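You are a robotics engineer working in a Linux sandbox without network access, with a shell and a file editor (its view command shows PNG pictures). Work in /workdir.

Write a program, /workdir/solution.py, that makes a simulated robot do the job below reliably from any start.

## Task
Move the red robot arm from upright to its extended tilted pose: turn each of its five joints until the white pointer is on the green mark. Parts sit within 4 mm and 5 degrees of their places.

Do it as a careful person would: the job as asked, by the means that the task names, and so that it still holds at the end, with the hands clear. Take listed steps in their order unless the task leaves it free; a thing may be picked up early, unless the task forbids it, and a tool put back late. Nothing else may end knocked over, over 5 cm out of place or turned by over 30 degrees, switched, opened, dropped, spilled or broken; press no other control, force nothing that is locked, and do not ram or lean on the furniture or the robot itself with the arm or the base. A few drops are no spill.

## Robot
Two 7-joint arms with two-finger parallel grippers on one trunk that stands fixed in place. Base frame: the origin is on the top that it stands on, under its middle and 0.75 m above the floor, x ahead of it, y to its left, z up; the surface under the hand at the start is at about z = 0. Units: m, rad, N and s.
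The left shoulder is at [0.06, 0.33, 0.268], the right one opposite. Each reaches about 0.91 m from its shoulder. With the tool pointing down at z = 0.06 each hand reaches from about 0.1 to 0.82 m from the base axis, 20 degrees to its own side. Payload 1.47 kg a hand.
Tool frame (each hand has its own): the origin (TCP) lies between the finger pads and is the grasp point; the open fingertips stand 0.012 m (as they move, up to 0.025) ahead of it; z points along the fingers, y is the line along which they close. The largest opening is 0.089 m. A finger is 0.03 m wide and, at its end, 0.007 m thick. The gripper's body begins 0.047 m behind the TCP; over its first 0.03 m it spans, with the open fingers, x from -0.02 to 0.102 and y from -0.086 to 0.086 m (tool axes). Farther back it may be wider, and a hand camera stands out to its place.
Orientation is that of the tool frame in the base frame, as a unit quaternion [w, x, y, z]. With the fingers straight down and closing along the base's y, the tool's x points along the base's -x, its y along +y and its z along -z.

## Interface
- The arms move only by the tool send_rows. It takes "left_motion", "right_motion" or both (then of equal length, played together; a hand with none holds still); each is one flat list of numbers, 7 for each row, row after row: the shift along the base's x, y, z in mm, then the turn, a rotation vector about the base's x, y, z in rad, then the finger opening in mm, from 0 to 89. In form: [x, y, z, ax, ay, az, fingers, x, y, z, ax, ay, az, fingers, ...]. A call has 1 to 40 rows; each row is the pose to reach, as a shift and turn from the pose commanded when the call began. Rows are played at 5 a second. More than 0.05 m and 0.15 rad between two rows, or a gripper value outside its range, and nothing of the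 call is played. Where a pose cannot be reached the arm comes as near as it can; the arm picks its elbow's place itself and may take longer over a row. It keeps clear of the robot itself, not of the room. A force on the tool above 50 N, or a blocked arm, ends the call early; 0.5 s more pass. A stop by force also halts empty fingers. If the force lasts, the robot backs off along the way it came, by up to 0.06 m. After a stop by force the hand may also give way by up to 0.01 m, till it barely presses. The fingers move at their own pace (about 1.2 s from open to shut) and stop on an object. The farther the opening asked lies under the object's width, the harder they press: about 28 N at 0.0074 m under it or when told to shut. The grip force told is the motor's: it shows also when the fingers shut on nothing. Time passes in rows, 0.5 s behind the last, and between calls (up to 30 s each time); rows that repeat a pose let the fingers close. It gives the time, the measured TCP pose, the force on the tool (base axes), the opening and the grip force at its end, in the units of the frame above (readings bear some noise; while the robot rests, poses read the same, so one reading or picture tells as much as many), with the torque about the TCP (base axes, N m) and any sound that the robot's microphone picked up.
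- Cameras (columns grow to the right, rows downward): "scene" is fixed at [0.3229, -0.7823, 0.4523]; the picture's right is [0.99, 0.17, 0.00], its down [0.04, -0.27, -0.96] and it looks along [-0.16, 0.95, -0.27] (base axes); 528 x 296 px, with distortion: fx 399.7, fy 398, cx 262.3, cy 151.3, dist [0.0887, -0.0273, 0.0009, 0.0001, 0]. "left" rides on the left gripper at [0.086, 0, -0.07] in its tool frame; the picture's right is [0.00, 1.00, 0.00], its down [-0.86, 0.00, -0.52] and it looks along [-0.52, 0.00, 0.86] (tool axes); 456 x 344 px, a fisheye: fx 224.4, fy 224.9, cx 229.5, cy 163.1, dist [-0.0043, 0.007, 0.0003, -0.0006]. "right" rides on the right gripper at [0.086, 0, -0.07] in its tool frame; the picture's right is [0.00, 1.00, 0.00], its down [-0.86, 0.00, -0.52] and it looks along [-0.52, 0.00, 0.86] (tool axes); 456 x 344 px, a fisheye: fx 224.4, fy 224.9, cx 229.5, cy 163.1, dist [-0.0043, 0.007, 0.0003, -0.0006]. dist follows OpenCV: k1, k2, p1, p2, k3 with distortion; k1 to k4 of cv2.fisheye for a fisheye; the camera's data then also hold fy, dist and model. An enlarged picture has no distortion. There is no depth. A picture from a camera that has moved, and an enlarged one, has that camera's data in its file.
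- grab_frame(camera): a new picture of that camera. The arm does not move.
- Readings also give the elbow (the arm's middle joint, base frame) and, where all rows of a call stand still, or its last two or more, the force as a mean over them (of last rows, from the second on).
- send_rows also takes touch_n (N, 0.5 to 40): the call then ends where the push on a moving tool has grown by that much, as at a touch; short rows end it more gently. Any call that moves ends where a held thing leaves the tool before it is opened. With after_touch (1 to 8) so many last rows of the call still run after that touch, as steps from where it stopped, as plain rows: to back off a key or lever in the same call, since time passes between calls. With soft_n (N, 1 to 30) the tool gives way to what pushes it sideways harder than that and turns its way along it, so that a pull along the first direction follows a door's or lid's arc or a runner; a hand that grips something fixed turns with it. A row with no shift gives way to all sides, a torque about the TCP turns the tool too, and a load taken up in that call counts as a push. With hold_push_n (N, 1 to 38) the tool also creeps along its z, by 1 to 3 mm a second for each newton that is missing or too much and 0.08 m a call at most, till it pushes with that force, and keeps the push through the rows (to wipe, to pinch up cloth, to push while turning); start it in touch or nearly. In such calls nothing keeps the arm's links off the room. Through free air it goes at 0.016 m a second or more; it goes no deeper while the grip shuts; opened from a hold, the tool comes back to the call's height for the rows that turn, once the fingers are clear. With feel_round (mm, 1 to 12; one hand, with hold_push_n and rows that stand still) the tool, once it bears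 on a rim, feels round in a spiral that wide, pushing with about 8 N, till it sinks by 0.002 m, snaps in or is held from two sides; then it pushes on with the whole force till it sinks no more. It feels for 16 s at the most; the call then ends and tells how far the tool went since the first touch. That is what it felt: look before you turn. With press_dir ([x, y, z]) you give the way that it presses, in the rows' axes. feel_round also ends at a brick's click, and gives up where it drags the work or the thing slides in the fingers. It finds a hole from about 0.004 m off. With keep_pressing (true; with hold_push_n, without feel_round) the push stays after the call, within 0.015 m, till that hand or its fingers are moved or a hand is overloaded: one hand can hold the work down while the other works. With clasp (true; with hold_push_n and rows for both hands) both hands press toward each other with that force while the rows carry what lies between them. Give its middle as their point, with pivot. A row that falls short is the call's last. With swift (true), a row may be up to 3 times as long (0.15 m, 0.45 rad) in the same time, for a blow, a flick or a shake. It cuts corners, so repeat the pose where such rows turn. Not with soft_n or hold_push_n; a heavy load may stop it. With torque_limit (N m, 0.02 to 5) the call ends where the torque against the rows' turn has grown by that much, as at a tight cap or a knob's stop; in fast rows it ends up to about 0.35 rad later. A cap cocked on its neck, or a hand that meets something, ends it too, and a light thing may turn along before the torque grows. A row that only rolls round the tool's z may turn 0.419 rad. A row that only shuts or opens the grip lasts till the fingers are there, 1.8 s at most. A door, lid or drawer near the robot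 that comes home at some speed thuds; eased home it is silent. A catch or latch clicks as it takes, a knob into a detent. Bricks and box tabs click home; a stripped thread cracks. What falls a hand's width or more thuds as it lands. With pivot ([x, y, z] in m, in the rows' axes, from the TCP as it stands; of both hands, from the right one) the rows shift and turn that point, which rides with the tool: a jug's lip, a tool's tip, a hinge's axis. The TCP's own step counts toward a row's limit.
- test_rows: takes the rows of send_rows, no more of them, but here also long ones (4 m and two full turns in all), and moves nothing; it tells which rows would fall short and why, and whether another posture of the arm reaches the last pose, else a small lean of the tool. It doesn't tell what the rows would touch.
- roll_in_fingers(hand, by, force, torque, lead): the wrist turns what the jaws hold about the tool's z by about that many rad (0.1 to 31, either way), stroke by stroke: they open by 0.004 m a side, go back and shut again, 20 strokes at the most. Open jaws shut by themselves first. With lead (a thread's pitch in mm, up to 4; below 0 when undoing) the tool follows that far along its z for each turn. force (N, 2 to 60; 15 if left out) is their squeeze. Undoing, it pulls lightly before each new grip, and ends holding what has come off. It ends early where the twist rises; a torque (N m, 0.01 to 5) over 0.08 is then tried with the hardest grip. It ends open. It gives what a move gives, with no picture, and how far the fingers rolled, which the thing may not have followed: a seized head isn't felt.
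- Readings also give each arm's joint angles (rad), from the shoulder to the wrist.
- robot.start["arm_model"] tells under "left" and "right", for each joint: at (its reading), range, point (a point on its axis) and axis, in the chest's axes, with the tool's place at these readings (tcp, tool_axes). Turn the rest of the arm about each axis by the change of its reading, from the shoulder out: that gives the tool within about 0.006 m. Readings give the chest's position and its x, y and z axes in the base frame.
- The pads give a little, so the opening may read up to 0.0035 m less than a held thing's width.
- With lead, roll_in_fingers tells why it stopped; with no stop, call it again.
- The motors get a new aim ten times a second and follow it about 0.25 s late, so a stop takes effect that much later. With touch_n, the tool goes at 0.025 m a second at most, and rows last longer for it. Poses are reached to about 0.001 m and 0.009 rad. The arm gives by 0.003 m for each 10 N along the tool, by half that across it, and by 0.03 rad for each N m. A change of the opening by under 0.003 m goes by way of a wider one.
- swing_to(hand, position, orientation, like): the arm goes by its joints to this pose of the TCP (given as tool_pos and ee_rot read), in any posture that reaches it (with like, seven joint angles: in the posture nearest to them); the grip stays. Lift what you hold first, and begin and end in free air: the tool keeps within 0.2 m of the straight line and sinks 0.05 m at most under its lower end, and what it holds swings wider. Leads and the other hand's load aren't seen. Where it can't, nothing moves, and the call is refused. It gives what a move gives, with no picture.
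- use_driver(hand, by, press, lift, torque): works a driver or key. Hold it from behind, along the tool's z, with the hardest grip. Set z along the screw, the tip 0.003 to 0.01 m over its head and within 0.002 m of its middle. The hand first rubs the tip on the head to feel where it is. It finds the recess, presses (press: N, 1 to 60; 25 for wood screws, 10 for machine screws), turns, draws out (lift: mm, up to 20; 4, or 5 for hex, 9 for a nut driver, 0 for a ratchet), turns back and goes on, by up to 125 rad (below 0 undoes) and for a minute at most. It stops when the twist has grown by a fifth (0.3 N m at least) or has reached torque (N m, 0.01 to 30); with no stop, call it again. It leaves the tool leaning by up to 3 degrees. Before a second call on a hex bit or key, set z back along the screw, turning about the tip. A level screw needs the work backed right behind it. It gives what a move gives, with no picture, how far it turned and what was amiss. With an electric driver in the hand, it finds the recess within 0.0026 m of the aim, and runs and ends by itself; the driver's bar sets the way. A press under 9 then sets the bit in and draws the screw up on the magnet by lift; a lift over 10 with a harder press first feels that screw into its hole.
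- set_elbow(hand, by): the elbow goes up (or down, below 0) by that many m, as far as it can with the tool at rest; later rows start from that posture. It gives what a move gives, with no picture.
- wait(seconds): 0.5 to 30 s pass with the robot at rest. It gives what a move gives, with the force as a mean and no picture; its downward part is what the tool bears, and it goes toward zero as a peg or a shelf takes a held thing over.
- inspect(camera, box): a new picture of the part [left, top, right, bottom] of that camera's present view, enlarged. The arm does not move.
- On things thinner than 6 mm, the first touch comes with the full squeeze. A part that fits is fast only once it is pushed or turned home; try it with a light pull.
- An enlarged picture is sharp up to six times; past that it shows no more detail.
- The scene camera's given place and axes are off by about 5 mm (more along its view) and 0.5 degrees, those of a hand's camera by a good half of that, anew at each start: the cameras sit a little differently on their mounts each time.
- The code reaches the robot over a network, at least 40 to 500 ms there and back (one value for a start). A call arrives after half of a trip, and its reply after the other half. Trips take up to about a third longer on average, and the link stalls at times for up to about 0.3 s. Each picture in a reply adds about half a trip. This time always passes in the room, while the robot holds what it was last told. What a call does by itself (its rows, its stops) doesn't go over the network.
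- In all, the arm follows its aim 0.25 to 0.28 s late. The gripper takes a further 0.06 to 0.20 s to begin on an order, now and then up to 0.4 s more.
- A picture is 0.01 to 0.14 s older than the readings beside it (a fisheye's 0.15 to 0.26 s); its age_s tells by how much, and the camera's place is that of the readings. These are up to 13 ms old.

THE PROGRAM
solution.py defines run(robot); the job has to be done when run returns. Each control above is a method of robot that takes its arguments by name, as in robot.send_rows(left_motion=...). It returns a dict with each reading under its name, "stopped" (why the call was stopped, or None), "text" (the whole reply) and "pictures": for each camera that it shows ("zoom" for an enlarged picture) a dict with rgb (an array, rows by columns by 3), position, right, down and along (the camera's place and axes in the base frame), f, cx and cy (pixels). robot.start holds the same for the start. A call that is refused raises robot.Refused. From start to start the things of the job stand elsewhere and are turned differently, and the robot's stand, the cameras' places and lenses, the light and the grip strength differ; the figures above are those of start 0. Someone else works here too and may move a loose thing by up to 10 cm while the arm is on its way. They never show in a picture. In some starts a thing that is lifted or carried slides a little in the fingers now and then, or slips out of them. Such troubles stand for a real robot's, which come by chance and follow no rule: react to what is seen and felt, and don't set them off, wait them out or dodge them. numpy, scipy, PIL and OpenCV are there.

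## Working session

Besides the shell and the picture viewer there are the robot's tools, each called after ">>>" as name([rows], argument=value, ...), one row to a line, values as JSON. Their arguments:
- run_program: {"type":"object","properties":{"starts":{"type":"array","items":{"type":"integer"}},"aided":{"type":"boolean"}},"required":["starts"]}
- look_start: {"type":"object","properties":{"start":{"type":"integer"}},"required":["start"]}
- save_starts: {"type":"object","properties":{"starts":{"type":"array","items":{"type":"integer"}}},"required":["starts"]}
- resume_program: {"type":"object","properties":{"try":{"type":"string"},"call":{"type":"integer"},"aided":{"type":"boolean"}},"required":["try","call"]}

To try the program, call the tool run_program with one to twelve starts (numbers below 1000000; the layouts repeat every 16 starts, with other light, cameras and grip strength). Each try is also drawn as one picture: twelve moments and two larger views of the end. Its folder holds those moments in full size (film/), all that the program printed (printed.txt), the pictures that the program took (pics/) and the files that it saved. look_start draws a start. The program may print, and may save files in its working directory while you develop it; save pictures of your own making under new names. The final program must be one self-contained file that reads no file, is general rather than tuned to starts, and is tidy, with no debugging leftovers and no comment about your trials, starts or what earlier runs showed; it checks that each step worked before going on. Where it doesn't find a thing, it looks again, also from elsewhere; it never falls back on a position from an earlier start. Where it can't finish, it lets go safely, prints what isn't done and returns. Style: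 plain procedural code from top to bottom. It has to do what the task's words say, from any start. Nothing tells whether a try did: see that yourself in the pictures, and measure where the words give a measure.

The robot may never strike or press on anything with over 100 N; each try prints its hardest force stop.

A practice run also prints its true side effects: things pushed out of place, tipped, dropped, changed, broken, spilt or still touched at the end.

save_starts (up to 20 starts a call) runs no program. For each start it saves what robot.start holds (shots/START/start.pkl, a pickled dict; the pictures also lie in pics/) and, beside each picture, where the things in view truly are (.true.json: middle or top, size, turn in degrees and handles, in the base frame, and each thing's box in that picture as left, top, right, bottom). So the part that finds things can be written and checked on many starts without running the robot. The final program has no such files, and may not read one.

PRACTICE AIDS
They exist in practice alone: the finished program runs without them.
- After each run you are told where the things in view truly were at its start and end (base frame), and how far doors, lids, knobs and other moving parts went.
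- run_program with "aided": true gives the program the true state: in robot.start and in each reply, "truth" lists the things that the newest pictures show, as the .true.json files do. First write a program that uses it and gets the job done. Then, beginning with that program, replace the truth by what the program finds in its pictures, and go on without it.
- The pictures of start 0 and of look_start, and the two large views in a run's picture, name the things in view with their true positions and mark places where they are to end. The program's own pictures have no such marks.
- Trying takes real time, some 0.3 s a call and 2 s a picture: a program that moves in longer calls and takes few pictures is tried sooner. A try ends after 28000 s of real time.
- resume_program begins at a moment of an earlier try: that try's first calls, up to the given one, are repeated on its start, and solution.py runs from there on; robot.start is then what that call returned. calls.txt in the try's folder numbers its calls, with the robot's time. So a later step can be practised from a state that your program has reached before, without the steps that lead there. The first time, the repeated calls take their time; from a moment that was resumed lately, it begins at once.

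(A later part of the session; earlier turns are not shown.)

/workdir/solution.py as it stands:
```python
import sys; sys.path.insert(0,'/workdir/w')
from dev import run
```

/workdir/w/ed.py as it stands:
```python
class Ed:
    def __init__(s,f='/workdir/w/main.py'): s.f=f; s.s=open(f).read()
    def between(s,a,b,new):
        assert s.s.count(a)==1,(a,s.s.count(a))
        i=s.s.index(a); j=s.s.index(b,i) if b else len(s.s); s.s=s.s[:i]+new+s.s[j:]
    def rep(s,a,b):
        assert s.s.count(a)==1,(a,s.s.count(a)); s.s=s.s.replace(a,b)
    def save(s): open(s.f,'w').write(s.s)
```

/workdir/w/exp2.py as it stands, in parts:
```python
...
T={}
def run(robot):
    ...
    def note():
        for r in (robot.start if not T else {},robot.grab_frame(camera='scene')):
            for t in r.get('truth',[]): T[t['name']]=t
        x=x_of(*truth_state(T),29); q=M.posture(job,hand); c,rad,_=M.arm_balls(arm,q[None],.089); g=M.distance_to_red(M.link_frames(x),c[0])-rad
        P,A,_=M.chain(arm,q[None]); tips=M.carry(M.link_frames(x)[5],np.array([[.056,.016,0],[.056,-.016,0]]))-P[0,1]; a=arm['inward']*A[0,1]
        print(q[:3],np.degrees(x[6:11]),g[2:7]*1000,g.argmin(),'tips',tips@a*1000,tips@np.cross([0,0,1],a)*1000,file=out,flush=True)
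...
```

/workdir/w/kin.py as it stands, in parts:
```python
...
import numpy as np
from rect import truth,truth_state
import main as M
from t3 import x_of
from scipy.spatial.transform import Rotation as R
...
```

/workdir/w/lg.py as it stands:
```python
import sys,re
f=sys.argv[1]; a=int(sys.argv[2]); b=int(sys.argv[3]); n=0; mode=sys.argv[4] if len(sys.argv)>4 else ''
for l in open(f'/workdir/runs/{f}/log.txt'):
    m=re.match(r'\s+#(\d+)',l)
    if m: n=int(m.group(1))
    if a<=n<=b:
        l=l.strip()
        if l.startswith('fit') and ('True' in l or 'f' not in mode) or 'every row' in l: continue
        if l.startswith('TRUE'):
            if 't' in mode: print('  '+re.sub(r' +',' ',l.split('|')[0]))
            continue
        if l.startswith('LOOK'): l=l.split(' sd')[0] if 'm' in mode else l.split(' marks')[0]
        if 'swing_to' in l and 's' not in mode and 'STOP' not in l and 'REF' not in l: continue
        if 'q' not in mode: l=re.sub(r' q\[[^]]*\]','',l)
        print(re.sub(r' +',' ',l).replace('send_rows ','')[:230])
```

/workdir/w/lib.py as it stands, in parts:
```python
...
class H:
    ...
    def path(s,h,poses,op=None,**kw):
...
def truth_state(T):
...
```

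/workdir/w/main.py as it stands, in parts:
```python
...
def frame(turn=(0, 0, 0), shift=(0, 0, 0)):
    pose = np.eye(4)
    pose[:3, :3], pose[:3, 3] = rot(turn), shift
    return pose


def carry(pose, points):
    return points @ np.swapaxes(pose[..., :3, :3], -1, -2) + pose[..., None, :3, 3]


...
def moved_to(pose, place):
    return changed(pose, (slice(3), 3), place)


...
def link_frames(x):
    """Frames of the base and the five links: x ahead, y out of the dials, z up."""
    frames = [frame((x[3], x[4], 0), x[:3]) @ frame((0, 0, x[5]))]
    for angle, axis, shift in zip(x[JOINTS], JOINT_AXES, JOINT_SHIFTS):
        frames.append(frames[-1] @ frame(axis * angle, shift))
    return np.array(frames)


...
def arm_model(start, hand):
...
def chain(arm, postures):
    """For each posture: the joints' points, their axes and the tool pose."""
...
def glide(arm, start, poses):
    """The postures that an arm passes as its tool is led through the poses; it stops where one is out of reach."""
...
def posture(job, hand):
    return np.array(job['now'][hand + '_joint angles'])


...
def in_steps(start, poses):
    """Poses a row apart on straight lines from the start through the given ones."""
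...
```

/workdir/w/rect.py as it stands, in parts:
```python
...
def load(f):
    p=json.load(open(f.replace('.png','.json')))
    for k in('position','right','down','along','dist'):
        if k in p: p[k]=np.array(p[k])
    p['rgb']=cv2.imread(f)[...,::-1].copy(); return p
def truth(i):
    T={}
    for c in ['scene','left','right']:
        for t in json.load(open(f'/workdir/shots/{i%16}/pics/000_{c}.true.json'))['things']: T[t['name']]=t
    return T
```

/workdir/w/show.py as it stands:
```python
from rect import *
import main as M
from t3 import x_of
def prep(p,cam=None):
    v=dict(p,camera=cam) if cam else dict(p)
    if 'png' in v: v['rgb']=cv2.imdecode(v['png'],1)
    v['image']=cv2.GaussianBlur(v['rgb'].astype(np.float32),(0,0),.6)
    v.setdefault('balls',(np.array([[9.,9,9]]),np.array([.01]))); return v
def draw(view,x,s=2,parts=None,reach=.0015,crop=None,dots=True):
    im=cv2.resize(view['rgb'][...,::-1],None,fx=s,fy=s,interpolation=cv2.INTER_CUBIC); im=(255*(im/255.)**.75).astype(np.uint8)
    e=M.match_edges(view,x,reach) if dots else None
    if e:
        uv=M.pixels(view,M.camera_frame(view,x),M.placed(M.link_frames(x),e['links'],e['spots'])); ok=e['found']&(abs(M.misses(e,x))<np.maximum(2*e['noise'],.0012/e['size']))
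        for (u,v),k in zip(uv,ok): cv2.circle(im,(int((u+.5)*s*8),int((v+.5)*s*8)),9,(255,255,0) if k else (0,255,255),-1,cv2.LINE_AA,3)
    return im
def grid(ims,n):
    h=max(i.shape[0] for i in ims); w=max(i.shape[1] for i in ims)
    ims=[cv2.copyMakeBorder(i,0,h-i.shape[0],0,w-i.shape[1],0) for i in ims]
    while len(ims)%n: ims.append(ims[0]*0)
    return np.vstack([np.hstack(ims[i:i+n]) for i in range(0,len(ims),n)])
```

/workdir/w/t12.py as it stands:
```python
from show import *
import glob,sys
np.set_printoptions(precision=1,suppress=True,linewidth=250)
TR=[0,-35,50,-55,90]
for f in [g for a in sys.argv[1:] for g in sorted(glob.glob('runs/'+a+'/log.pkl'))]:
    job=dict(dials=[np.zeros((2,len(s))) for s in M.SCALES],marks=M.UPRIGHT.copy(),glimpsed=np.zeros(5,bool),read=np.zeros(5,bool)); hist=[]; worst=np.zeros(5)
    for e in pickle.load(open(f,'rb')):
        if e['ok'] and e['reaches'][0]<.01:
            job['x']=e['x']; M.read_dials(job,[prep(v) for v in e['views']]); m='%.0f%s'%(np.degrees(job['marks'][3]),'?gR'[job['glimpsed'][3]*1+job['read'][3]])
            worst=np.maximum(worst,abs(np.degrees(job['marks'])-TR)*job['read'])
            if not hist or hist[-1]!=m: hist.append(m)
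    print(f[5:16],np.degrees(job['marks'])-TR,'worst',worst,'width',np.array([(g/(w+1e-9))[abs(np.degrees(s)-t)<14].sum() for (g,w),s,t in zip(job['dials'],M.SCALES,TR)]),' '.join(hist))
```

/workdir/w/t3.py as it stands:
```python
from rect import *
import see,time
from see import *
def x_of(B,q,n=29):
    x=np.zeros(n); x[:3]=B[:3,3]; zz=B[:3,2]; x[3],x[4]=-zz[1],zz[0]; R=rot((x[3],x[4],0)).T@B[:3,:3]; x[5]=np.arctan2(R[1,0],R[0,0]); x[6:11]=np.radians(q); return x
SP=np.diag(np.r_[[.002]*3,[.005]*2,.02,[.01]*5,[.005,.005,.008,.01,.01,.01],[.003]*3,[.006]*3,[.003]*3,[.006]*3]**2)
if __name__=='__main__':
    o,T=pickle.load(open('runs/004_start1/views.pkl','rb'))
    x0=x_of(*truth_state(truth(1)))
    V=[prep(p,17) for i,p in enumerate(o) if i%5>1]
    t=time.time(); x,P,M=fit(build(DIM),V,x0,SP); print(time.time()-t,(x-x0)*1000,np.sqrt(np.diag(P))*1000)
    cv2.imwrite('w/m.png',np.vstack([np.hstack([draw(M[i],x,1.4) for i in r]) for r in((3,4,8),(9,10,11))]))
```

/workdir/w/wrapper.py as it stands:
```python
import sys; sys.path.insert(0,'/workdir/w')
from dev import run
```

```bash
cd /workdir && python w/t12.py '012*' '013*' '014*' 2>&1 | cut -c1-200; python w/lg.py 014_start34 0 400 m | grep -E 'LOOK|TURN|ORDER' | cut -c1-200 | head -40
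```

```text
012_start12 [ 0.   0.  -0.5  0.5  0. ] worst [0.  0.5 0.5 0.5 1.5] width [14.  12.2 15.2 16.5 16.4] -54g -54R
012_start4/ [ 0.   0.  -0.5  1.   1.5] worst [0.  0.5 0.5 2.5 1.5] width [12.5 13.7 14.7 13.4 18.2] -54g -53g -52g -53R -54R
012_start5/ [0.5 0.  0.  0.5 0.5] worst [0.5 0.5 0.  0.5 1. ] width [14.4 12.5 15.4 15.5 17.4] -54g -56g -54R
012_start6/ [0.  0.  0.5 1.  1. ] worst [0.  0.5 1.  1.  2. ] width [12.6 11.9 14.4 12.5 14.7] -54g -54R
013_start20 [ 0.   0.  -0.5  1.   1. ] worst [0.  0.  0.5 1.  1.5] width [12.4 12.9 13.7 15.  15.9] -54g -53g -54R
013_start23 [0.  0.5 0.  0.5 0. ] worst [0.5 0.5 0.  0.5 1. ] width [14.3 13.4 15.3 16.7 17.1] -54g -54R -55R -54R
013_start24 [0.  0.  0.  0.5 0. ] worst [0.  0.5 0.  0.5 1. ] width [13.4 11.9 13.  13.7 16.4] 40? -56g -69? -74? -84? -57? -56g -56R -55R -54R
013_start25 [ 0.   0.   0.  -0.5 -0.5] worst [0.5 0.  0.  2.5 0.5] width [13.5 11.5 14.3 15.  15.3] -65? -57? -69? -72? -84? -87? -60g -59g -58R -56R
013_start26 [0. 0. 0. 1. 1.] worst [0.5 0.  0.  1.  1. ] width [12.4 12.3 14.7 15.  16.5] 7? -56g -55g -54g -54R
013_start27 [ 0.   0.   0.  -0.5  0.5] worst [0.  0.  0.5 0.5 1. ] width [13.2 12.7 14.7 13.4 15.2] -54g -55g -56g -55g -55R -56R
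014_start29 [ 0.   0.  -0.5  0.5  0. ] worst [0.  0.5 0.5 0.5 1.5] width [14.  12.6 15.3 15.7 17.3] 6? 2? -68? -55? -68? -73? -75? -72? -56g -56R -55R -54R
014_start31 [-2.5  0.   0.5  0.   0.5] worst [4.  0.5 1.  0.5 2. ] width [13.4 11.9 16.1 15.5 16.3] 16? -56g -53g -54g -54R -55R
014_start32 [ 0.   0.  -0.5  1.   0. ] worst [0.5 0.5 0.5 1.  0.5] width [13.8 11.7 15.4 15.7 16.3] 15? 26? 46? -54g -72? -54g -55g -54R
014_start33 [0.  0.  0.  0.5 0.5] worst [0.  0.  0.  0.5 0.5] width [12.3 11.4 13.2 12.2 14. ] -56? -71? -72? -56g -55R -56R -55R -54R
014_start34 [ 0.   0.   0.  -0.5  1. ] worst [0. 0. 1. 1. 1.] width [12.9  9.7 12.6 11.6 16.6] 15? 57? -69? -70? -64g -56R
014_start35 [0.  0.  0.  1.  0.5] worst [0.5 0.5 0.5 1.  1.5] width [13.5 14.1 12.2 14.2 15.3] -54g -53g -54R
014_start44 [-0.5  0.5  0.   0.   0.5] worst [0.5 0.5 0.  0.  1. ] width [14.1 11.3 14.4 16.2 17. ] -54g -55R
014_start46 [ 0.   0.  -0.5 -1.   0. ] worst [1.  0.5 0.5 1.5 0. ] width [12.8 10.3 13.7 14.2 14.6] -58? -56? -72? -56g -56R
LOOK None b [252.2 103.2 14.7] tilt [ 0.2 -0.1] yaw 265.4 q [45.3 -0.4 0.1 0.3 -0.1] marks [45. 0. 0. 0. 0.] [0 0 0 0 0]
LOOK True b [251.1 103.3 16.4] tilt [0. 0.1] yaw 265.6 q [45. 0.1 -0.2 -0.3 -0. ] marks [ 0. -35. 49. 15. 90.5] [2 2 2 0 1]
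LOOK True b [251.3 103.7 17. ] tilt [0. 0.1] yaw 265.6 q [44.9 0.1 -0.3 -0.4 -0.3] marks [ 0. -35. 49. 57. 91.] [2 2 2 0 2]
LOOK True b [251.8 103.7 16.8] tilt [0. 0.] yaw 265.7 q [45. 0.1 -0.3 -0.5 -0.2] marks [ 0. -35. 50. -69. 91.] [2 2 2 0 2]
LOOK True b [251.7 103.9 17.2] tilt [-0. 0.] yaw 265.7 q [45. 0.1 -0.3 -0.5 -0.3] marks [ 0. -35. 50. -69. 91.] [2 2 2 0 2]
LOOK True b [251.8 104. 17.4] tilt [0. 0.1] yaw 265.7 q [45. 0.1 -0.3 -0.5 -0.3] marks [ 0. -35. 50. -69. 90.5] [2 2 2 0 2]
LOOK True b [251.8 103.8 17.3] tilt [0. 0.] yaw 265.7 q [45. 0.1 -0.3 -0.5 -0.4] marks [ 0. -35. 50. -69. 91.] [2 2 2 0 2]
ORDER 4 4 0 3 1 2 room 186
TURN 4 error 91.4
LOOK True b [251.7 104.2 17.3] tilt [0.1 0. ] yaw 265.7 q [45. 0.1 -0.3 -0.4 -0.3] marks [ 0. -35. 50. -69. 91.] [2 2 2 0 2]
LOOK True b [251.9 104.1 16.9] tilt [0.1 0. ] yaw 265.6 q [44.3 -0. -0.6 -0.6 46.3] marks [ 0. -35. 50. -69. 91.] [2 2 2 0 2]
TURNED 4 True [-44.3 -35. 50.6 -68.4 44.7]
TURN 4 error 44.7
LOOK True b [251.7 104.1 17. ] tilt [0. 0.] yaw 265.7 q [44.3 0. -0.6 -0.7 46.4] marks [ 0. -35. 50. -69. 91.] [2 2 2 0 2]
LOOK True b [251.6 104.3 17. ] tilt [0.1 0.1] yaw 265.7 q [44.1 0.1 -0.6 -0.1 91.1] marks [ 0. -35. 50. -69. 91.] [2 2 2 0 2]
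TURNED 4 True [-44.1 -35.1 50.6 -68.9 -0.1]
TURN 0 error -44.1
LOOK True b [251.9 104. 16.8] tilt [0.2 0. ] yaw 265.8 q [44.1 -0. -0.6 -0. 91.1] marks [ 0. -35. 50. -69. 91.] [2 2 2 0 2]
LOOK True b [251.9 104.1 17.1] tilt [-0. -0.1] yaw 266.0 q [ 0.2 -0.1 -0.8 0.4 91.1] marks [ 0. -35. 50. -69. 91.] [2 2 2 0 2]
TURNED 0 True [ -0.2 -34.9 50.8 -69.4 -0.1]
TURN 3 error -69.4
LOOK True b [251.8 104.2 17.1] tilt [-0. -0.] yaw 266.0 q [ 0.2 -0.1 -0.8 0.5 91. ] marks [ 0. -35. 50. -69. 91.] [2 2 2 0 2]
LOOK True b [251.7 104.4 17.2] tilt [-0.1 -0.1] yaw 265.7 q [ -0.1 1.1 -1.4 -69.6 91.3] marks [ 0. -35. 50. -70.5 91. ] [2 2 2 0 2]
TURNED 3 True [ 0.1 -36.1 51.4 -0.9 -0.3]
LOOK True b [251.9 103.8 17.1] tilt [-0.1 -0. ] yaw 265.7 q [ -0.2 1.2 -1.5 -69.3 91.3] marks [ 0. -35. 50. -70. 91.] [2 2 2 0 2]
LOOK True b [252. 104. 17.1] tilt [-0. -0.] yaw 265.7 q [ -0.2 1.1 -1.5 -69.3 91.4] marks [ 0. -35. 50. -64. 91.] [2 2 2 1 2]
LOOK True b [252. 103.9 17. ] tilt [ 0. -0.] yaw 265.8 q [ -0.2 1.1 -1.5 -69.2 91.6] marks [ 0. -35. 50. -55.5 91. ] [2 2 2 2 2]
ORDER 3 1 2 room 174
TURN 3 error 13.7
LOOK True b [252.1 103.9 17. ] tilt [-0.1 -0.1] yaw 265.8 q [ -0.2 1.1 -1.5 -69.2 91.6] marks [ 0. -35. 50. -55.5 91. ] [2 2 2 2 2]
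LOOK True b [252.1 104. 17. ] tilt [-0.1 -0.1] yaw 265.8 q [ -0.3 1.2 -1.9 -54.2 91.5] marks [ 0. -35. 50. -55.5 91. ] [2 2 2 2 2]
TURNED 3 True [ 0.3 -36.2 51.9 -1.3 -0.5]
TURN 1 error -36.2
LOOK True b [252.2 104.2 17.1] tilt [ 0. -0.] yaw 265.8 q [ -0.3 1.2 -1.9 -54.2 91.5] marks [ 0. -35. 50. -56. 91.] [2 2 2 2 2]
LOOK True b [252.1 104.5 17.2] tilt [ 0. -0.1] yaw 266.0 q [ -0.3 -34.6 -1.9 -54.2 91.6] marks [ 0. -35. 50. -56. 91.] [2 2 2 2 2]
TURNED 1 True [ 0.3 -0.4 51.9 -1.8 -0.6]
TURN 2 error 51.9
LOOK True b [252.1 104.3 17.1] tilt [ 0.1 -0.1] yaw 266.0 q [ -0.3 -34.7 -2. -54.3 91.7] marks [ 0. -35. 50. -56. 91.] [2 2 2 2 2]
LOOK True b [252.1 104.4 17. ] tilt [ 0.1 -0.1] yaw 266.0 q [ -0.5 -34.8 48.1 -53.7 91.7] marks [ 0. -35. 50. -56. 91.] [2 2 2 2 2]
TURNED 2 True [ 0.5 -0.2 1.9 -2.3 -0.7]
```

```bash
cd /workdir && python - <<'E'
s=open('w/exp2.py').read()
s=s.replace("T={}\n","from rect import truth\nT=dict(truth(15))\n").replace("(robot.start if not T else {},robot.grab_frame(camera='scene'))","(robot.grab_frame(camera='scene'),)")
s=s.replace("    note()\n    x,y","    for t in robot.start['truth']: T[t['name']]=t\n    note()\n    x,y")
open('w/exp2.py','w').write(s)
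E
sed -n 55,85p w/lib.py; python - <<'E'
import sys; sys.path.insert(0,'/workdir/w')
from rect import truth
print(type(truth(15)), list(truth(15)))
E
printf "import sys; sys.path.insert(0,'/workdir/w')\nfrom exp2 import run\n" > solution.py
```

```text
        r=s.r.swing_to(hand=h,position=[float(x) for x in p],orientation=R2q(R),**kw); s.note(r); s.cmd[h]=(np.array(p),R); return r
    def zoom(s,cam,X,half,pic):
        u,v=project(pic,X)[0]; hh,w=pic['rgb'].shape[:2]; hv=half*hh/w
        r=s.r.inspect(camera=cam,box=[int(max(u-half,0)),int(max(v-hv,0)),int(min(u+half,w)),int(min(v+hv,hh))]); s.note(r)
        return r['pictures']['zoom']
    def ft(s,h):
        r=s.last; return 'F %s M %s open %s grip %s'%(r[h+'_ft_force'],r[h+'_ft_torque'],r[h+'_opening'],r[h+'_grip_force'])
def T4(R=np.eye(3),p=(0,0,0)):
    M=np.eye(4); M[:3,:3]=R; M[:3,3]=p; return M
def links(B,q):
    "frames (u,v,z) of turret, upper, fore, wrist, gripper; q in degrees"
    q=np.radians(q); F=[B@T4(rv([0,0,q[0]]))]
    F.append(F[-1]@T4(rv([0,-q[1],0]),(0,0,.125))); F.append(F[-1]@T4(rv([0,-q[2],0]),(0,0,.13)))
    F.append(F[-1]@T4(rv([0,-q[3],0]),(.12,0,0))); F.append(F[-1]@T4(rv([-q[4],0,0]),(.044,0,0)))
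    return F
def truth_state(T):
    q=[T[n]['now'] if n in T else 45. for n in['arm turret','upper arm','forearm','wrist','gripper']]
    S,E,W,G=[np.array(T[n]['pivot']) for n in['upper arm','forearm','wrist','gripper']]
    from scipy.optimize import least_squares
    c=np.array(T['robot arm']['centre'])
    def mk(x): return T4(rv([x[3],x[4],0])@rv([0,0,x[5]]),x[:3])
    def res(x):
        B=mk(x); F=links(B,q)
        r=[F[i+1][:3,3]-P for i,P in enumerate([S,E,W,G])]+[(B@[0,0,.035,1])[:3]-c,(-F[1][:3,1]-T['upper arm']['axis'])*0.1]
        r+=[(F[2]@[.06,.023,0,1])[:3]-T['forearm']['handles'][0],(F[1]@[0,0,.065,1])[:3]-T['upper arm']['handles'][0]]
        return np.concatenate(r)
    x=least_squares(res,[*c,0,0,np.radians(T['robot arm']['yaw']-180)]).x
    return mk(x),np.array(q)
<class 'dict'> ['robot arm', 'forearm', 'gripper', 'upper arm', 'wrist', 'monitor', 'arm turret', 'upper door latch', 'right ctrl key', 'menu key', 'left arrow key', 'down arrow key', 'system key', 'right shift key', 'right arrow key', 'right alt key']
```

>>> run_program(starts=[31], aided=true)

```text
start 31: the program ran to its end; ended at 28 s after 41 calls; force stops 0; side effects: none; picture: runs/018_start31/film.png
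truly, at the start (base frame, m): robot arm middle [0.217, -0.058, 0.051], turned 30.0 degrees; upper door latch middle [0.429, -0.565, 0.184], turned to 0.0 degrees (shut 0.0, open 90.0); forearm middle [0.225, -0.117, 0.271], turned to -0.4 degrees (shut -30.0, open 80.0); upper arm middle [0.216, -0.057, 0.21], turned to -0.0 degrees (shut -70.0, open 25.0); wrist middle [0.184, -0.187, 0.27], turned to -0.1 degrees (shut -90.0, open 60.0); computer side door middle [0.562, -0.572, 0.106], turned to 0.0 degrees (shut 0.0, open 50.0); monitor middle [0.624, -0.173, 0.347], turned to 0.0 degrees (shut -12.0, open 12.0); right arrow key middle [0.472, -0.356, 0.03], slid to -0.0 (shut 0.0, open 0.004); down arrow key middle [0.472, -0.337, 0.03], slid to -0.0 (shut 0.0, open 0.004); up arrow key middle [0.491, -0.337, 0.032], slid to -0.0 (shut 0.0, open 0.004); page down key middle [0.529, -0.355, 0.034], slid to -0.0 (shut 0.0, open 0.004); lamp arm middle [0.692, -0.496, 0.517], turned to 0.0 degrees (shut -10.0, open 30.0); page up key middle [0.548, -0.355, 0.036], slid to -0.0 (shut 0.0, open 0.004); left arrow key middle [0.472, -0.318, 0.03], slid to -0.0 (shut 0.0, open 0.004); end key middle [0.529, -0.336, 0.034], slid to -0.0 (shut 0.0, open 0.004); arm turret middle [0.198, -0.053, 0.121], turned to 45.0 degrees (shut -100.0, open 100.0)
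truly, at the end (base frame, m): robot arm middle [0.217, -0.058, 0.051], turned 30.0 degrees; forearm middle [0.229, -0.116, 0.271], turned to -0.5 degrees (shut -30.0, open 80.0); upper arm middle [0.216, -0.057, 0.21], turned to -0.0 degrees (shut -70.0, open 25.0); gripper middle [0.184, -0.237, 0.268], turned to -0.1 degrees (shut -30.0, open 150.0); wrist middle [0.194, -0.189, 0.269], turned to -1.7 degrees (shut -90.0, open 60.0); arm turret middle [0.198, -0.054, 0.121], turned to 49.3 degrees (shut -100.0, open 100.0); monitor middle [0.624, -0.173, 0.347], turned to 0.0 degrees (shut -12.0, open 12.0); upper door latch middle [0.429, -0.565, 0.184], turned to 0.0 degrees (shut 0.0, open 90.0); ctrl key middle [0.471, -0.029, 0.03], slid to -0.0 (shut 0.0, open 0.004); function key middle [0.471, -0.053, 0.03], slid to -0.0 (shut 0.0, open 0.004); shift key middle [0.49, -0.039, 0.032], slid to -0.0 (shut 0.0, open 0.004); alt key middle [0.471, -0.077, 0.03], slid to -0.0 (shut 0.0, open 0.004); letter z key middle [0.49, -0.07, 0.032], slid to -0.0 (shut 0.0, open 0.004); caps lock key middle [0.509, -0.034, 0.033], slid to -0.0 (shut 0.0, open 0.004); phone middle [0.359, 0.159, 0.004], turned -81.0 degrees; letter x key middle [0.49, -0.089, 0.032], slid to -0.0 (shut 0.0, open 0.004)
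truly, parts that move: upper door latch turns from 0 (shut) to 90 (open) degrees: 0 at the start, 0 to 0 on the way, 0 at the end; forearm turns from -30 (shut) to 80 (open) degrees: -0.4 at the start, -0.5 to -0.4 on the way, -0.5 at the end; upper arm turns from -70 (shut) to 25 (open) degrees: -0 at the start, -0 to -0 on the way, -0 at the end; wrist turns from -90 (shut) to 60 (open) degrees: -0.1 at the start, -1.7 to -0.1 on the way, -1.7 at the end; computer side door turns from 0 (shut) to 50 (open) degrees: 0 at the start, 0 to 0 on the way, 0 at the end; monitor turns from -12 (shut) to 12 (open) degrees: 0 at the start, 0 to 0 on the way, 0 at the end; right arrow key slides from 0 (shut) to 4 (open) mm: -0 at the start, -0 to -0 on the way, -0 at the end; down arrow key slides from 0 (shut) to 4 (open) mm: -0 at the start, -0 to -0 on the way, -0 at the end
```

```bash
cd /workdir && cp w/wrapper.py solution.py; cat runs/018_start31/log.txt; ls runs/018_start31/film
```

```text
[-0.35 -0.27  0.11] [45.  -0.  -0.4 -0.1 -0. ] [54.64 14.1  22.13 29.57 83.93] 3 tips [92.52 89.42] [-89.94 -58.09]
[-0.35 -0.35  0.12] [45.  -0.  -0.4 -0.1 -0. ] [54.64 14.46 22.27 36.12 80.96] 3 tips [91.8  88.95] [-90.68 -58.8 ]
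[-0.33 -0.51  0.14] [45.  -0.  -0.4 -0.1 -0. ] [54.64 15.16 22.56 49.08 92.08] 3 tips [90.34 88.  ] [-92.13 -60.22]
[-0.34 -0.67  0.18] [45.  -0.  -0.4 -0.1 -0. ] [ 54.64  14.85  22.43  59.8  106.57] 3 tips [90.98 88.42] [-91.5 -59.6]
[-0.45 -0.86  0.27] [45.  -0.  -0.4 -0.1 -0. ] [ 54.64  10.11  20.56  63.15 116.1 ] 3 tips [100.72  94.58] [-80.66 -49.25]
[-0.55 -1.05  0.34] [47.3 -0.  -0.4 -0.2 -0. ] [ 60.3   14.33  25.76  74.47 131.94] 3 tips [111.42 101.05] [-79.26 -48.99]
[-0.63 -1.    0.34] [49.  -0.  -0.4 -0.6 -0.1] [ 64.13  16.38  29.07  71.64 129.38] 3 tips [120.4  106.71] [-74.77 -45.84]
[-0.65 -0.93  0.32] [49.3 -0.  -0.4 -1.7 -0.1] [ 64.88  16.73  29.89  68.01 124.58] 3 tips [122.34 108.01] [-73.49 -44.87]
[-0.53 -0.95  0.26] [49.3 -0.  -0.5 -1.7 -0.1] [ 64.89  21.18  31.64  78.27 132.97] 3 tips [112.44 101.73] [-87.92 -57.77]
[-0.35 -0.96  0.19] [49.3 -0.  -0.5 -1.7 -0.1] [ 64.89  28.6   34.69  90.77 140.  ] 3 tips [95.73 90.34] [-105.87  -74.33]
[-0.28 -0.99  0.14] [49.3 -0.  -0.5 -1.7 -0.1] [ 64.89  32.15  36.21  97.33 140.  ] 3 tips [87.53 84.52] [-112.75  -80.89]
[-0.15 -1.    0.07] [49.3 -0.  -0.5 -1.7 -0.1] [ 64.89  38.39  38.98 105.82 140.  ] 3 tips [72.67 73.68] [-122.85  -90.87]
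[-0.04 -1.02  0.02] [49.3 -0.  -0.5 -1.7 -0.1] [ 64.89  44.12  41.63 113.1  140.  ] 4 tips [58.48 63.06] [-130.2   -98.53]
[ 0.11 -1.03 -0.05] [49.3 -0.  -0.5 -1.7 -0.1] [ 64.89  52.01  45.42 121.8  140.  ] 4 tips [38.1  47.42] [-137.56 -106.95]
[ 0.21 -1.04 -0.11] [49.3 -0.  -0.5 -1.7 -0.1] [ 64.89  57.24  48.01 126.96 140.  ] 4 tips [24.03 36.39] [-140.7  -111.18]
[ 0.41 -1.06 -0.18] [49.3 -0.  -0.5 -1.7 -0.1] [ 64.89  67.2   53.13 135.89 140.  ] 4 tips [-3.97 13.93] [-142.68 -116.15]
[ 0.47 -1.06 -0.24] [49.3 -0.  -0.5 -1.7 -0.1] [ 64.89  69.94  54.57 137.88 140.  ] 4 tips [-11.95   7.4 ] [-142.23 -116.75]
[ 0.6  -1.07 -0.3 ] [49.3 -0.  -0.5 -1.7 -0.1] [ 64.89  76.16  57.9  140.   140.  ] 4 tips [-30.43  -7.91] [-139.45 -116.72]
[ 0.73 -1.08 -0.37] [49.3 -0.  -0.5 -1.7 -0.1] [ 64.89  82.04  61.1  140.   140.  ] 4 tips [-48.38 -23.09] [-134.28 -114.69]
[ 0.86 -1.09 -0.44] [49.3 -0.  -0.5 -1.7 -0.1] [ 64.89  87.53  64.15 140.   140.  ] 4 tips [-65.51 -37.87] [-126.81 -110.69]
[ 0.99 -1.09 -0.51] [49.3 -0.  -0.5 -1.7 -0.1] [ 64.89  92.7   67.07 140.   140.  ] 2 tips [-81.87 -52.32] [-116.92 -104.64]
00_0s.png
01_2s.png
02_5s.png
03_8s.png
04_10s.png
05_13s.png
06_16s.png
07_19s.png
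08_21s.png
09_24s.png
10_27s.png
11_28s.png
```

View /workdir/runs/018_start31/film.png

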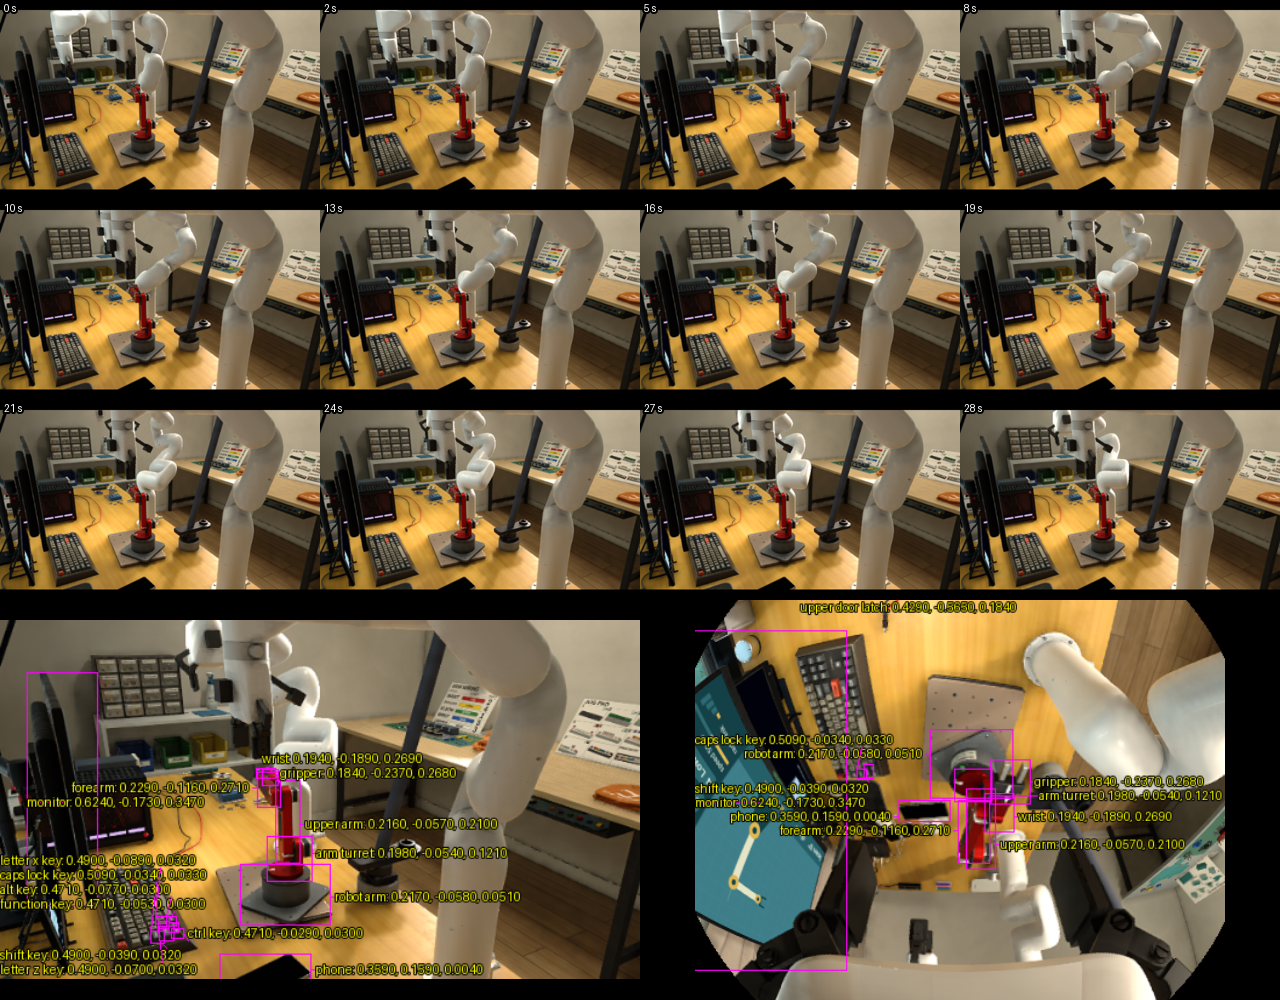

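```bash
cd /workdir && cat > w/t22.py <<'E'
from kin import *
import os
np.set_printoptions(precision=2)
for st in sorted(map(int,os.listdir('shots'))):
    s=pickle.load(open(f'shots/{st}/start.pkl','rb')); x=x_of(*truth_state(truth(st%16)),29); F=M.link_frames(x)
    tips=M.carry(F[5],np.array([[.056,.016,0],[.056,-.016,0],[.028,.022,0],[.028,-.022,0]]))
    out=[]
    for h in M.HANDS:
        arm=M.arm_model(s,h); q=np.array(s[h+'_joint angles']); P,A,T=M.chain(arm,q[None])
        aside=.3 if h=='left' else -.3; px,py,_=T[0,:3,3]
        W=M.glide(arm,q,M.in_steps(T[0],[M.moved_to(T[0],p) for p in ((px,py,.345),(.26,aside,.345),(.26,aside,.45))]))
        out.append('%s q%s tool%s q1 %.2f..%.2f rad %.0f'%(h[0],q[:3],T[0,:3,3],W[:,0].min(),W[:,0].max(),1000*np.linalg.norm(tips[:,:2]-P[0,1,:2],axis=1).min()))
    print(st,st%16,*out)
E
python w/t22.py
```

```text
0 0 l q[ 0.6  -0.21  0.07] tool[0.39 0.07 0.33] q1 0.48..0.60 rad 555 r q[ 1.31 -0.74 -0.71] tool[ 0.38 -0.26  0.35] q1 1.11..1.30 rad 315
1 1 l q[ 1.06 -0.59 -0.42] tool[0.35 0.18 0.35] q1 0.91..1.06 rad 386 r q[ 1.02 -0.38 -0.34] tool[ 0.37 -0.13  0.38] q1 0.84..1.02 rad 557
2 2 l q[ 0.88 -0.77 -0.47] tool[0.34 0.32 0.41] q1 0.81..0.88 rad 489 r q[0.68 0.25 0.07] tool[0.46 0.04 0.35] q1 0.50..0.68 rad 407
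3 3 l q[ 1.01 -0.89 -0.54] tool[0.33 0.32 0.37] q1 0.95..1.01 rad 150 r q[ 0.66 -0.12  0.07] tool[ 0.39 -0.03  0.3 ] q1 0.52..0.66 rad 629
4 4 l q[ 1.42 -0.75 -0.83] tool[0.4  0.24 0.31] q1 1.19..1.44 rad 432 r q[ 0.77 -0.23 -0.09] tool[ 0.38 -0.08  0.34] q1 0.62..0.77 rad 191
5 5 l q[ 1.11 -0.58 -0.43] tool[0.35 0.18 0.38] q1 0.95..1.11 rad 578 r q[ 0.76 -0.46 -0.  ] tool[ 0.3 -0.1  0.4] q1 0.63..0.76 rad 366
6 6 l q[ 1.57 -0.73 -0.84] tool[0.41 0.22 0.36] q1 1.26..1.56 rad 289 r q[ 0.99 -0.41 -0.33] tool[ 0.37 -0.13  0.35] q1 0.82..0.99 rad 573
7 7 l q[-0.66 -0.61  0.36] tool[0.37 0.39 0.32] q1 -0.67..-0.54 rad 425 r q[0.82 0.14 0.08] tool[0.38 0.08 0.33] q1 0.61..0.82 rad 347
8 8 l q[-0.67 -0.52  0.44] tool[0.4  0.36 0.32] q1 -0.67..-0.53 rad 457 r q[ 0.66 -0.23  0.  ] tool[ 0.38 -0.07  0.33] q1 0.53..0.66 rad 421
9 9 l q[-0.82 -0.47  0.3 ] tool[0.37 0.46 0.4 ] q1 -0.81..-0.63 rad 425 r q[0.47 0.13 0.21] tool[ 0.46 -0.01  0.36] q1 0.33..0.47 rad 467
10 10 l q[ 0.61 -0.24  0.04] tool[0.38 0.08 0.32] q1 0.49..0.61 rad 539 r q[ 1.14 -0.45 -0.65] tool[ 0.42 -0.2   0.32] q1 0.94..1.15 rad 132
11 11 l q[ 1.13 -0.44 -0.43] tool[0.36 0.15 0.4 ] q1 0.93..1.12 rad 159 r q[ 0.62 -0.41 -0.06] tool[ 0.36 -0.15  0.39] q1 0.52..0.62 rad 516
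12 12 l q[ 1.07 -0.47 -0.41] tool[0.36 0.15 0.34] q1 0.90..1.07 rad 542 r q[ 1.1  -0.63 -0.43] tool[ 0.34 -0.2   0.38] q1 0.95..1.10 rad 200
13 13 l q[ 1.65 -0.65 -0.9 ] tool[0.42 0.2  0.36] q1 1.28..1.64 rad 585 r q[ 0.81 -0.26 -0.14] tool[ 0.38 -0.09  0.37] q1 0.66..0.81 rad 376
14 14 l q[0.66 0.21 0.07] tool[ 0.46 -0.02  0.34] q1 0.48..0.66 rad 483 r q[-1.02 -0.52  0.51] tool[ 0.39 -0.45  0.33] q1 -1.02..-0.79 rad 419
15 15 l q[ 0.77 -0.27  0.07] tool[0.32 0.04 0.39] q1 0.62..0.77 rad 574 r q[ 1.31 -0.87 -0.65] tool[ 0.36 -0.29  0.38] q1 1.16..1.30 rad 107
26 10 l q[ 0.84 -0.33 -0.2 ] tool[0.37 0.13 0.41] q1 0.69..0.83 rad 539 r q[ 1.04 -0.71 -0.4 ] tool[ 0.32 -0.22  0.38] q1 0.92..1.04 rad 132
31 15 l q[ 0.77 -0.23  0.08] tool[0.32 0.02 0.41] q1 0.62..0.77 rad 574 r q[-0.35 -0.27  0.11] tool[ 0.45 -0.42  0.33] q1 -0.35..-0.30 rad 107
35 3 l q[ 1.27 -0.92 -0.85] tool[0.4  0.34 0.3 ] q1 1.13..1.29 rad 150 r q[0.72 0.01 0.08] tool[0.39 0.01 0.38] q1 0.55..0.72 rad 629
36 4 l q[ 1.17 -0.69 -0.45] tool[0.33 0.21 0.41] q1 1.01..1.16 rad 432 r q[ 0.65 -0.14  0.07] tool[ 0.39 -0.04  0.3 ] q1 0.51..0.65 rad 191
42 10 l q[ 0.89 -0.29 -0.22] tool[0.38 0.11 0.39] q1 0.73..0.89 rad 540 r q[ 1.15 -0.37 -0.65] tool[ 0.43 -0.18  0.31] q1 0.93..1.16 rad 131
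43 11 l q[ 0.85 -0.29 -0.19] tool[0.38 0.1  0.35] q1 0.70..0.85 rad 160 r q[ 1.42 -0.49 -0.85] tool[ 0.42 -0.18  0.3 ] q1 1.12..1.43 rad 515
44 12 l q[ 0.88 -0.33 -0.23] tool[0.37 0.12 0.39] q1 0.73..0.88 rad 542 r q[ 1.1  -0.65 -0.43] tool[ 0.34 -0.2   0.37] q1 0.95..1.09 rad 200
47 15 l q[ 0.77 -0.28  0.07] tool[0.32 0.04 0.39] q1 0.62..0.77 rad 574 r q[ 1.08 -0.63 -0.91] tool[ 0.44 -0.38  0.31] q1 0.89..1.09 rad 107
51 3 l q[ 1.27 -0.93 -0.46] tool[0.29 0.26 0.4 ] q1 1.18..1.27 rad 150 r q[0.47 0.11 0.2 ] tool[ 0.46 -0.02  0.34] q1 0.33..0.47 rad 629
52 4 l q[ 0.93 -0.52 -0.52] tool[0.4  0.23 0.31] q1 0.80..0.94 rad 432 r q[ 0.64 -0.16  0.07] tool[ 0.39 -0.05  0.31] q1 0.50..0.64 rad 190
60 12 l q[ 0.93 -0.41 -0.29] tool[0.37 0.14 0.36] q1 0.77..0.93 rad 542 r q[ 1.11 -0.54 -0.43] tool[ 0.35 -0.17  0.38] q1 0.94..1.11 rad 200
63 15 l q[ 0.66 -0.26 -0.01] tool[0.38 0.09 0.35] q1 0.53..0.66 rad 574 r q[ 1.26 -0.8  -0.71] tool[ 0.38 -0.27  0.33] q1 1.10..1.27 rad 107
```

```bash
cd /workdir && python - <<'E'
import pickle
s=pickle.load(open('shots/31/start.pkl','rb')); print(s['arm_model']['right']['range'], s['right_joint angles'])
E
head -c 1500 runs/018_start31/calls.txt
```

```text
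[[-3.05433, 3.05433], [-2.02458, 2.05949], [-3.05433, 3.05433], [-0.05236, 3.15905], [-3.05433, 3.05433], [-1.65806, 3.10669], [-3.05433, 3.05433]] [-0.354, -0.272, 0.113, 2.028, 0.031, 1.386, 2.892]
1 0.2 s grab_frame
2 1.6 s send_rows
3 1.8 s grab_frame
4 3.1 s send_rows
5 3.3 s grab_frame
6 4.5 s send_rows
7 4.7 s grab_frame
8 5.9 s send_rows
9 6.1 s grab_frame
10 7.3 s send_rows
11 7.5 s grab_frame
12 8.7 s send_rows
13 8.9 s grab_frame
14 10.2 s send_rows
15 10.3 s grab_frame
16 11.5 s swing_to
17 11.7 s grab_frame
18 12.9 s swing_to
19 13.1 s grab_frame
20 14.2 s swing_to
21 14.4 s grab_frame
22 15.6 s swing_to
23 15.8 s grab_frame
24 16.9 s swing_to
25 17.1 s grab_frame
26 18.3 s swing_to
27 18.5 s grab_frame
28 19.6 s swing_to
29 19.9 s grab_frame
30 21.2 s swing_to
31 21.4 s grab_frame
32 22.6 s swing_to
33 22.8 s grab_frame
34 23.9 s swing_to
35 24.1 s grab_frame
36 25.3 s swing_to
37 25.5 s grab_frame
38 26.7 s swing_to
39 26.9 s grab_frame
40 28.1 s swing_to
41 28.3 s grab_frame
```

```bash
cd /workdir/w && cp main.py main_v5.py && python - <<'E'
from ed import Ed
e=Ed()
e.rep('''        x, y, _ = job['aim'][hand][:3, 3]
        aside = .3 if hand == 'left' else -.3
        poses = [moved_to(job['aim'][hand], place) for place in ((x, y, .345), (.26, aside, .345), (.26, aside, .45))]
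''','''        (x, y, _), roll = job['aim'][hand][:3, 3], posture(job, hand)[6]
        aside = .3 if hand == 'left' else -.3
        unwound = job['aim'][hand] @ frame((0, 0, np.clip(roll, -2.2, 2.2) - roll))
        poses = [moved_to(unwound, place) for place in ((x, y, .345), (.26, aside, .345), (.26, aside, .45))]
''')
e.rep('''    """Centres, radii and margins of the balls that cover an arm; the first five are its column and shoulder."""''',
'''    """Centres, radii and margins of the balls that cover an arm: column and shoulder, then the links, then the hand."""''')
e.rep('''    links += [((shoulder + housing) / 2 - [0, 0, .02], .064, .005)]
''','''    links += [((shoulder + housing) / 2 - [0, 0, .02], .064, .005), (housing + .4 * (housing - shoulder), .056, .002)]
''')
e.rep('''    moving, radii = centres[:, 6:], radii[6:]''','''    moving, radii = centres[:, 7:], radii[7:]''')
e.rep('''centres[:, :8], np.full(8, .06))''','''centres[:, :9], np.full(9, .06))''')
e.rep('''    return np.c_[red[:, 15:].min(1), red[:, 6:15].min(1), np.c_[red[:, :6], room, own].min(1)]''',
'''    return np.c_[red[:, 16:].min(1), red[:, 7:16].min(1), np.c_[red[:, :7], room, own].min(1)]''')
e.rep('''    error = job['marks'][joint] + aside - x[6 + joint]
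    return x[6 + joint] + error / max(1, np.ceil(abs(error) / np.radians(55 if joint == 4 else 70)))''',
'''    error = job['marks'][joint] + aside - x[6 + joint]
    longest = 40 if not job['glimpsed'][joint] else 55 if joint == 4 else 70
    return x[6 + joint] + error / max(1, np.ceil(abs(error) / np.radians(longest)))''')
e.rep('''        green, weight = job['dials'][joint]
        for view in views:''','''        job['dials'][joint] /= np.maximum(1, job['dials'][joint][1] / MEMORY)
        green, weight = job['dials'][joint]
        for view in views:''')
e.rep('''MARK_HALVES = (6, 6, 6, 8, 8)
''','''MARK_HALVES = (6, 6, 6, 8, 8)
MEMORY = 6  # the most weight that earlier looks at a dial keep against a new one
''')
e.save()
E
cd .. ; for m in 3 8; do sed -i "s/^MEMORY = [0-9]*/MEMORY = $m/" w/main.py; echo $m; python w/t12.py '012*' '013*' '014*' 2>&1 | cut -c1-75 > /tmp/t12_$m.txt & sleep 8; done; wait; paste /tmp/t12_3.txt /tmp/t12_8.txt
```

```text
3
8
012_start12 [ 0.   0.  -0.5  1.   0. ] worst [0.5 0.5 0.5 1.  1.5] width [1	012_start12 [ 0.   0.  -0.5  1.   0. ] worst [0.5 0.5 0.5 1.  1.5] width [1
012_start4/ [ 0.   0.  -0.5  0.5  1.5] worst [0.  0.5 0.5 2.5 1.5] width [1	012_start4/ [ 0.   0.  -0.5  0.5  1.5] worst [0.  0.5 0.5 2.5 1.5] width [1
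012_start5/ [ 0.   0.5 -0.5  0.5  0.5] worst [0.5 0.5 0.5 1.  1. ] width [1	012_start5/ [ 0.   0.5 -0.5  0.5  0.5] worst [0.5 0.5 0.5 0.5 1. ] width [1
012_start6/ [0.  0.  0.5 1.  1. ] worst [0.5 0.5 1.  0.5 2. ] width [12.5 1	012_start6/ [0.  0.  0.5 1.  1. ] worst [0.5 0.5 1.  1.  2. ] width [12.5 1
013_start20 [ 0.   0.  -0.5  1.   1. ] worst [0.  0.  0.5 1.  1.5] width [1	013_start20 [ 0.   0.  -0.5  1.   1. ] worst [0.  0.  0.5 1.  1.5] width [1
013_start23 [0.  0.5 0.  0.5 0. ] worst [0.5 0.5 0.5 0.5 1. ] width [13.7 1	013_start23 [0.  0.5 0.  0.5 0. ] worst [0.5 0.5 0.  0.5 1. ] width [14.1 1
013_start24 [0.  0.  0.  0.5 0. ] worst [0.5 0.5 0.  0.5 1. ] width [13.5 1	013_start24 [0.  0.  0.  0.5 0. ] worst [0.5 0.5 0.  0.5 1. ] width [13.8 1
013_start25 [ 0.   0.  -0.5  0.5 -1.5] worst [0.5 0.5 0.5 1.5 1.5] width [1	013_start25 [ 0.5  0.   0.  -0.5 -0.5] worst [0.5 0.5 0.  2.5 0.5] width [1
013_start26 [0.  0.  0.  1.5 1. ] worst [0.5 0.5 0.  1.5 1. ] width [12.8 1	013_start26 [0. 0. 0. 1. 1.] worst [0.5 0.  0.  1.  1. ] width [12.8 12.3 1
013_start27 [ 0.   0.   0.  -0.5  0.5] worst [0.5 0.  0.5 0.5 1. ] width [1	013_start27 [ 0.   0.   0.  -0.5  0.5] worst [0.5 0.  0.5 0.5 1. ] width [1
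014_start29 [ 0.   0.  -0.5  1.  -0.5] worst [0.5 0.5 0.5 1.  1.5] width [1	014_start29 [ 0.   0.  -0.5  1.   0. ] worst [0.5 0.5 0.5 1.  1.5] width [1
014_start31 [-1.   0.5  0.   0.5  0.5] worst [4.  0.5 1.  0.5 2. ] width [1	014_start31 [-1.   0.   0.   0.   0.5] worst [4.  0.5 1.  0.5 2. ] width [1
014_start32 [0. 0. 0. 1. 0.] worst [0.5 0.5 0.5 1.5 0.5] width [13.8 12.3 1	014_start32 [ 0.   0.  -0.5  1.   0. ] worst [0.5 0.5 0.5 1.  0.5] width [1
014_start33 [0.  0.  0.  0.5 0.5] worst [0.5 0.5 0.  1.  0.5] width [12.3 1	014_start33 [0.  0.  0.  0.5 0.5] worst [0.5 0.5 0.  0.5 0.5] width [12.3 1
014_start34 [ 0.   0.  -0.5 -0.5  0.5] worst [0.5 0.5 1.  0.5 1. ] width [1	014_start34 [ 0.   0.   0.  -0.5  0.5] worst [0.  0.5 1.  1.  1. ] width [1
014_start35 [0.  0.  0.  1.  0.5] worst [0.5 0.5 0.5 1.5 1.5] width [13.4 1	014_start35 [0.  0.  0.  1.  0.5] worst [0.5 0.5 0.5 1.  1.5] width [13.5 1
014_start44 [-0.5  0.5  0.   0.   0.5] worst [0.5 0.5 0.  0.  1. ] width [1	014_start44 [-0.5  0.5  0.   0.   0.5] worst [0.5 0.5 0.  0.  1. ] width [1
014_start46 [ 0.   0.  -0.5 -1.  -0.5] worst [1.  0.5 0.5 1.  0.5] width [1	014_start46 [ 0.   0.  -0.5 -1.  -0.5] worst [1.  0.5 0.5 1.  0.5] width [1
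```

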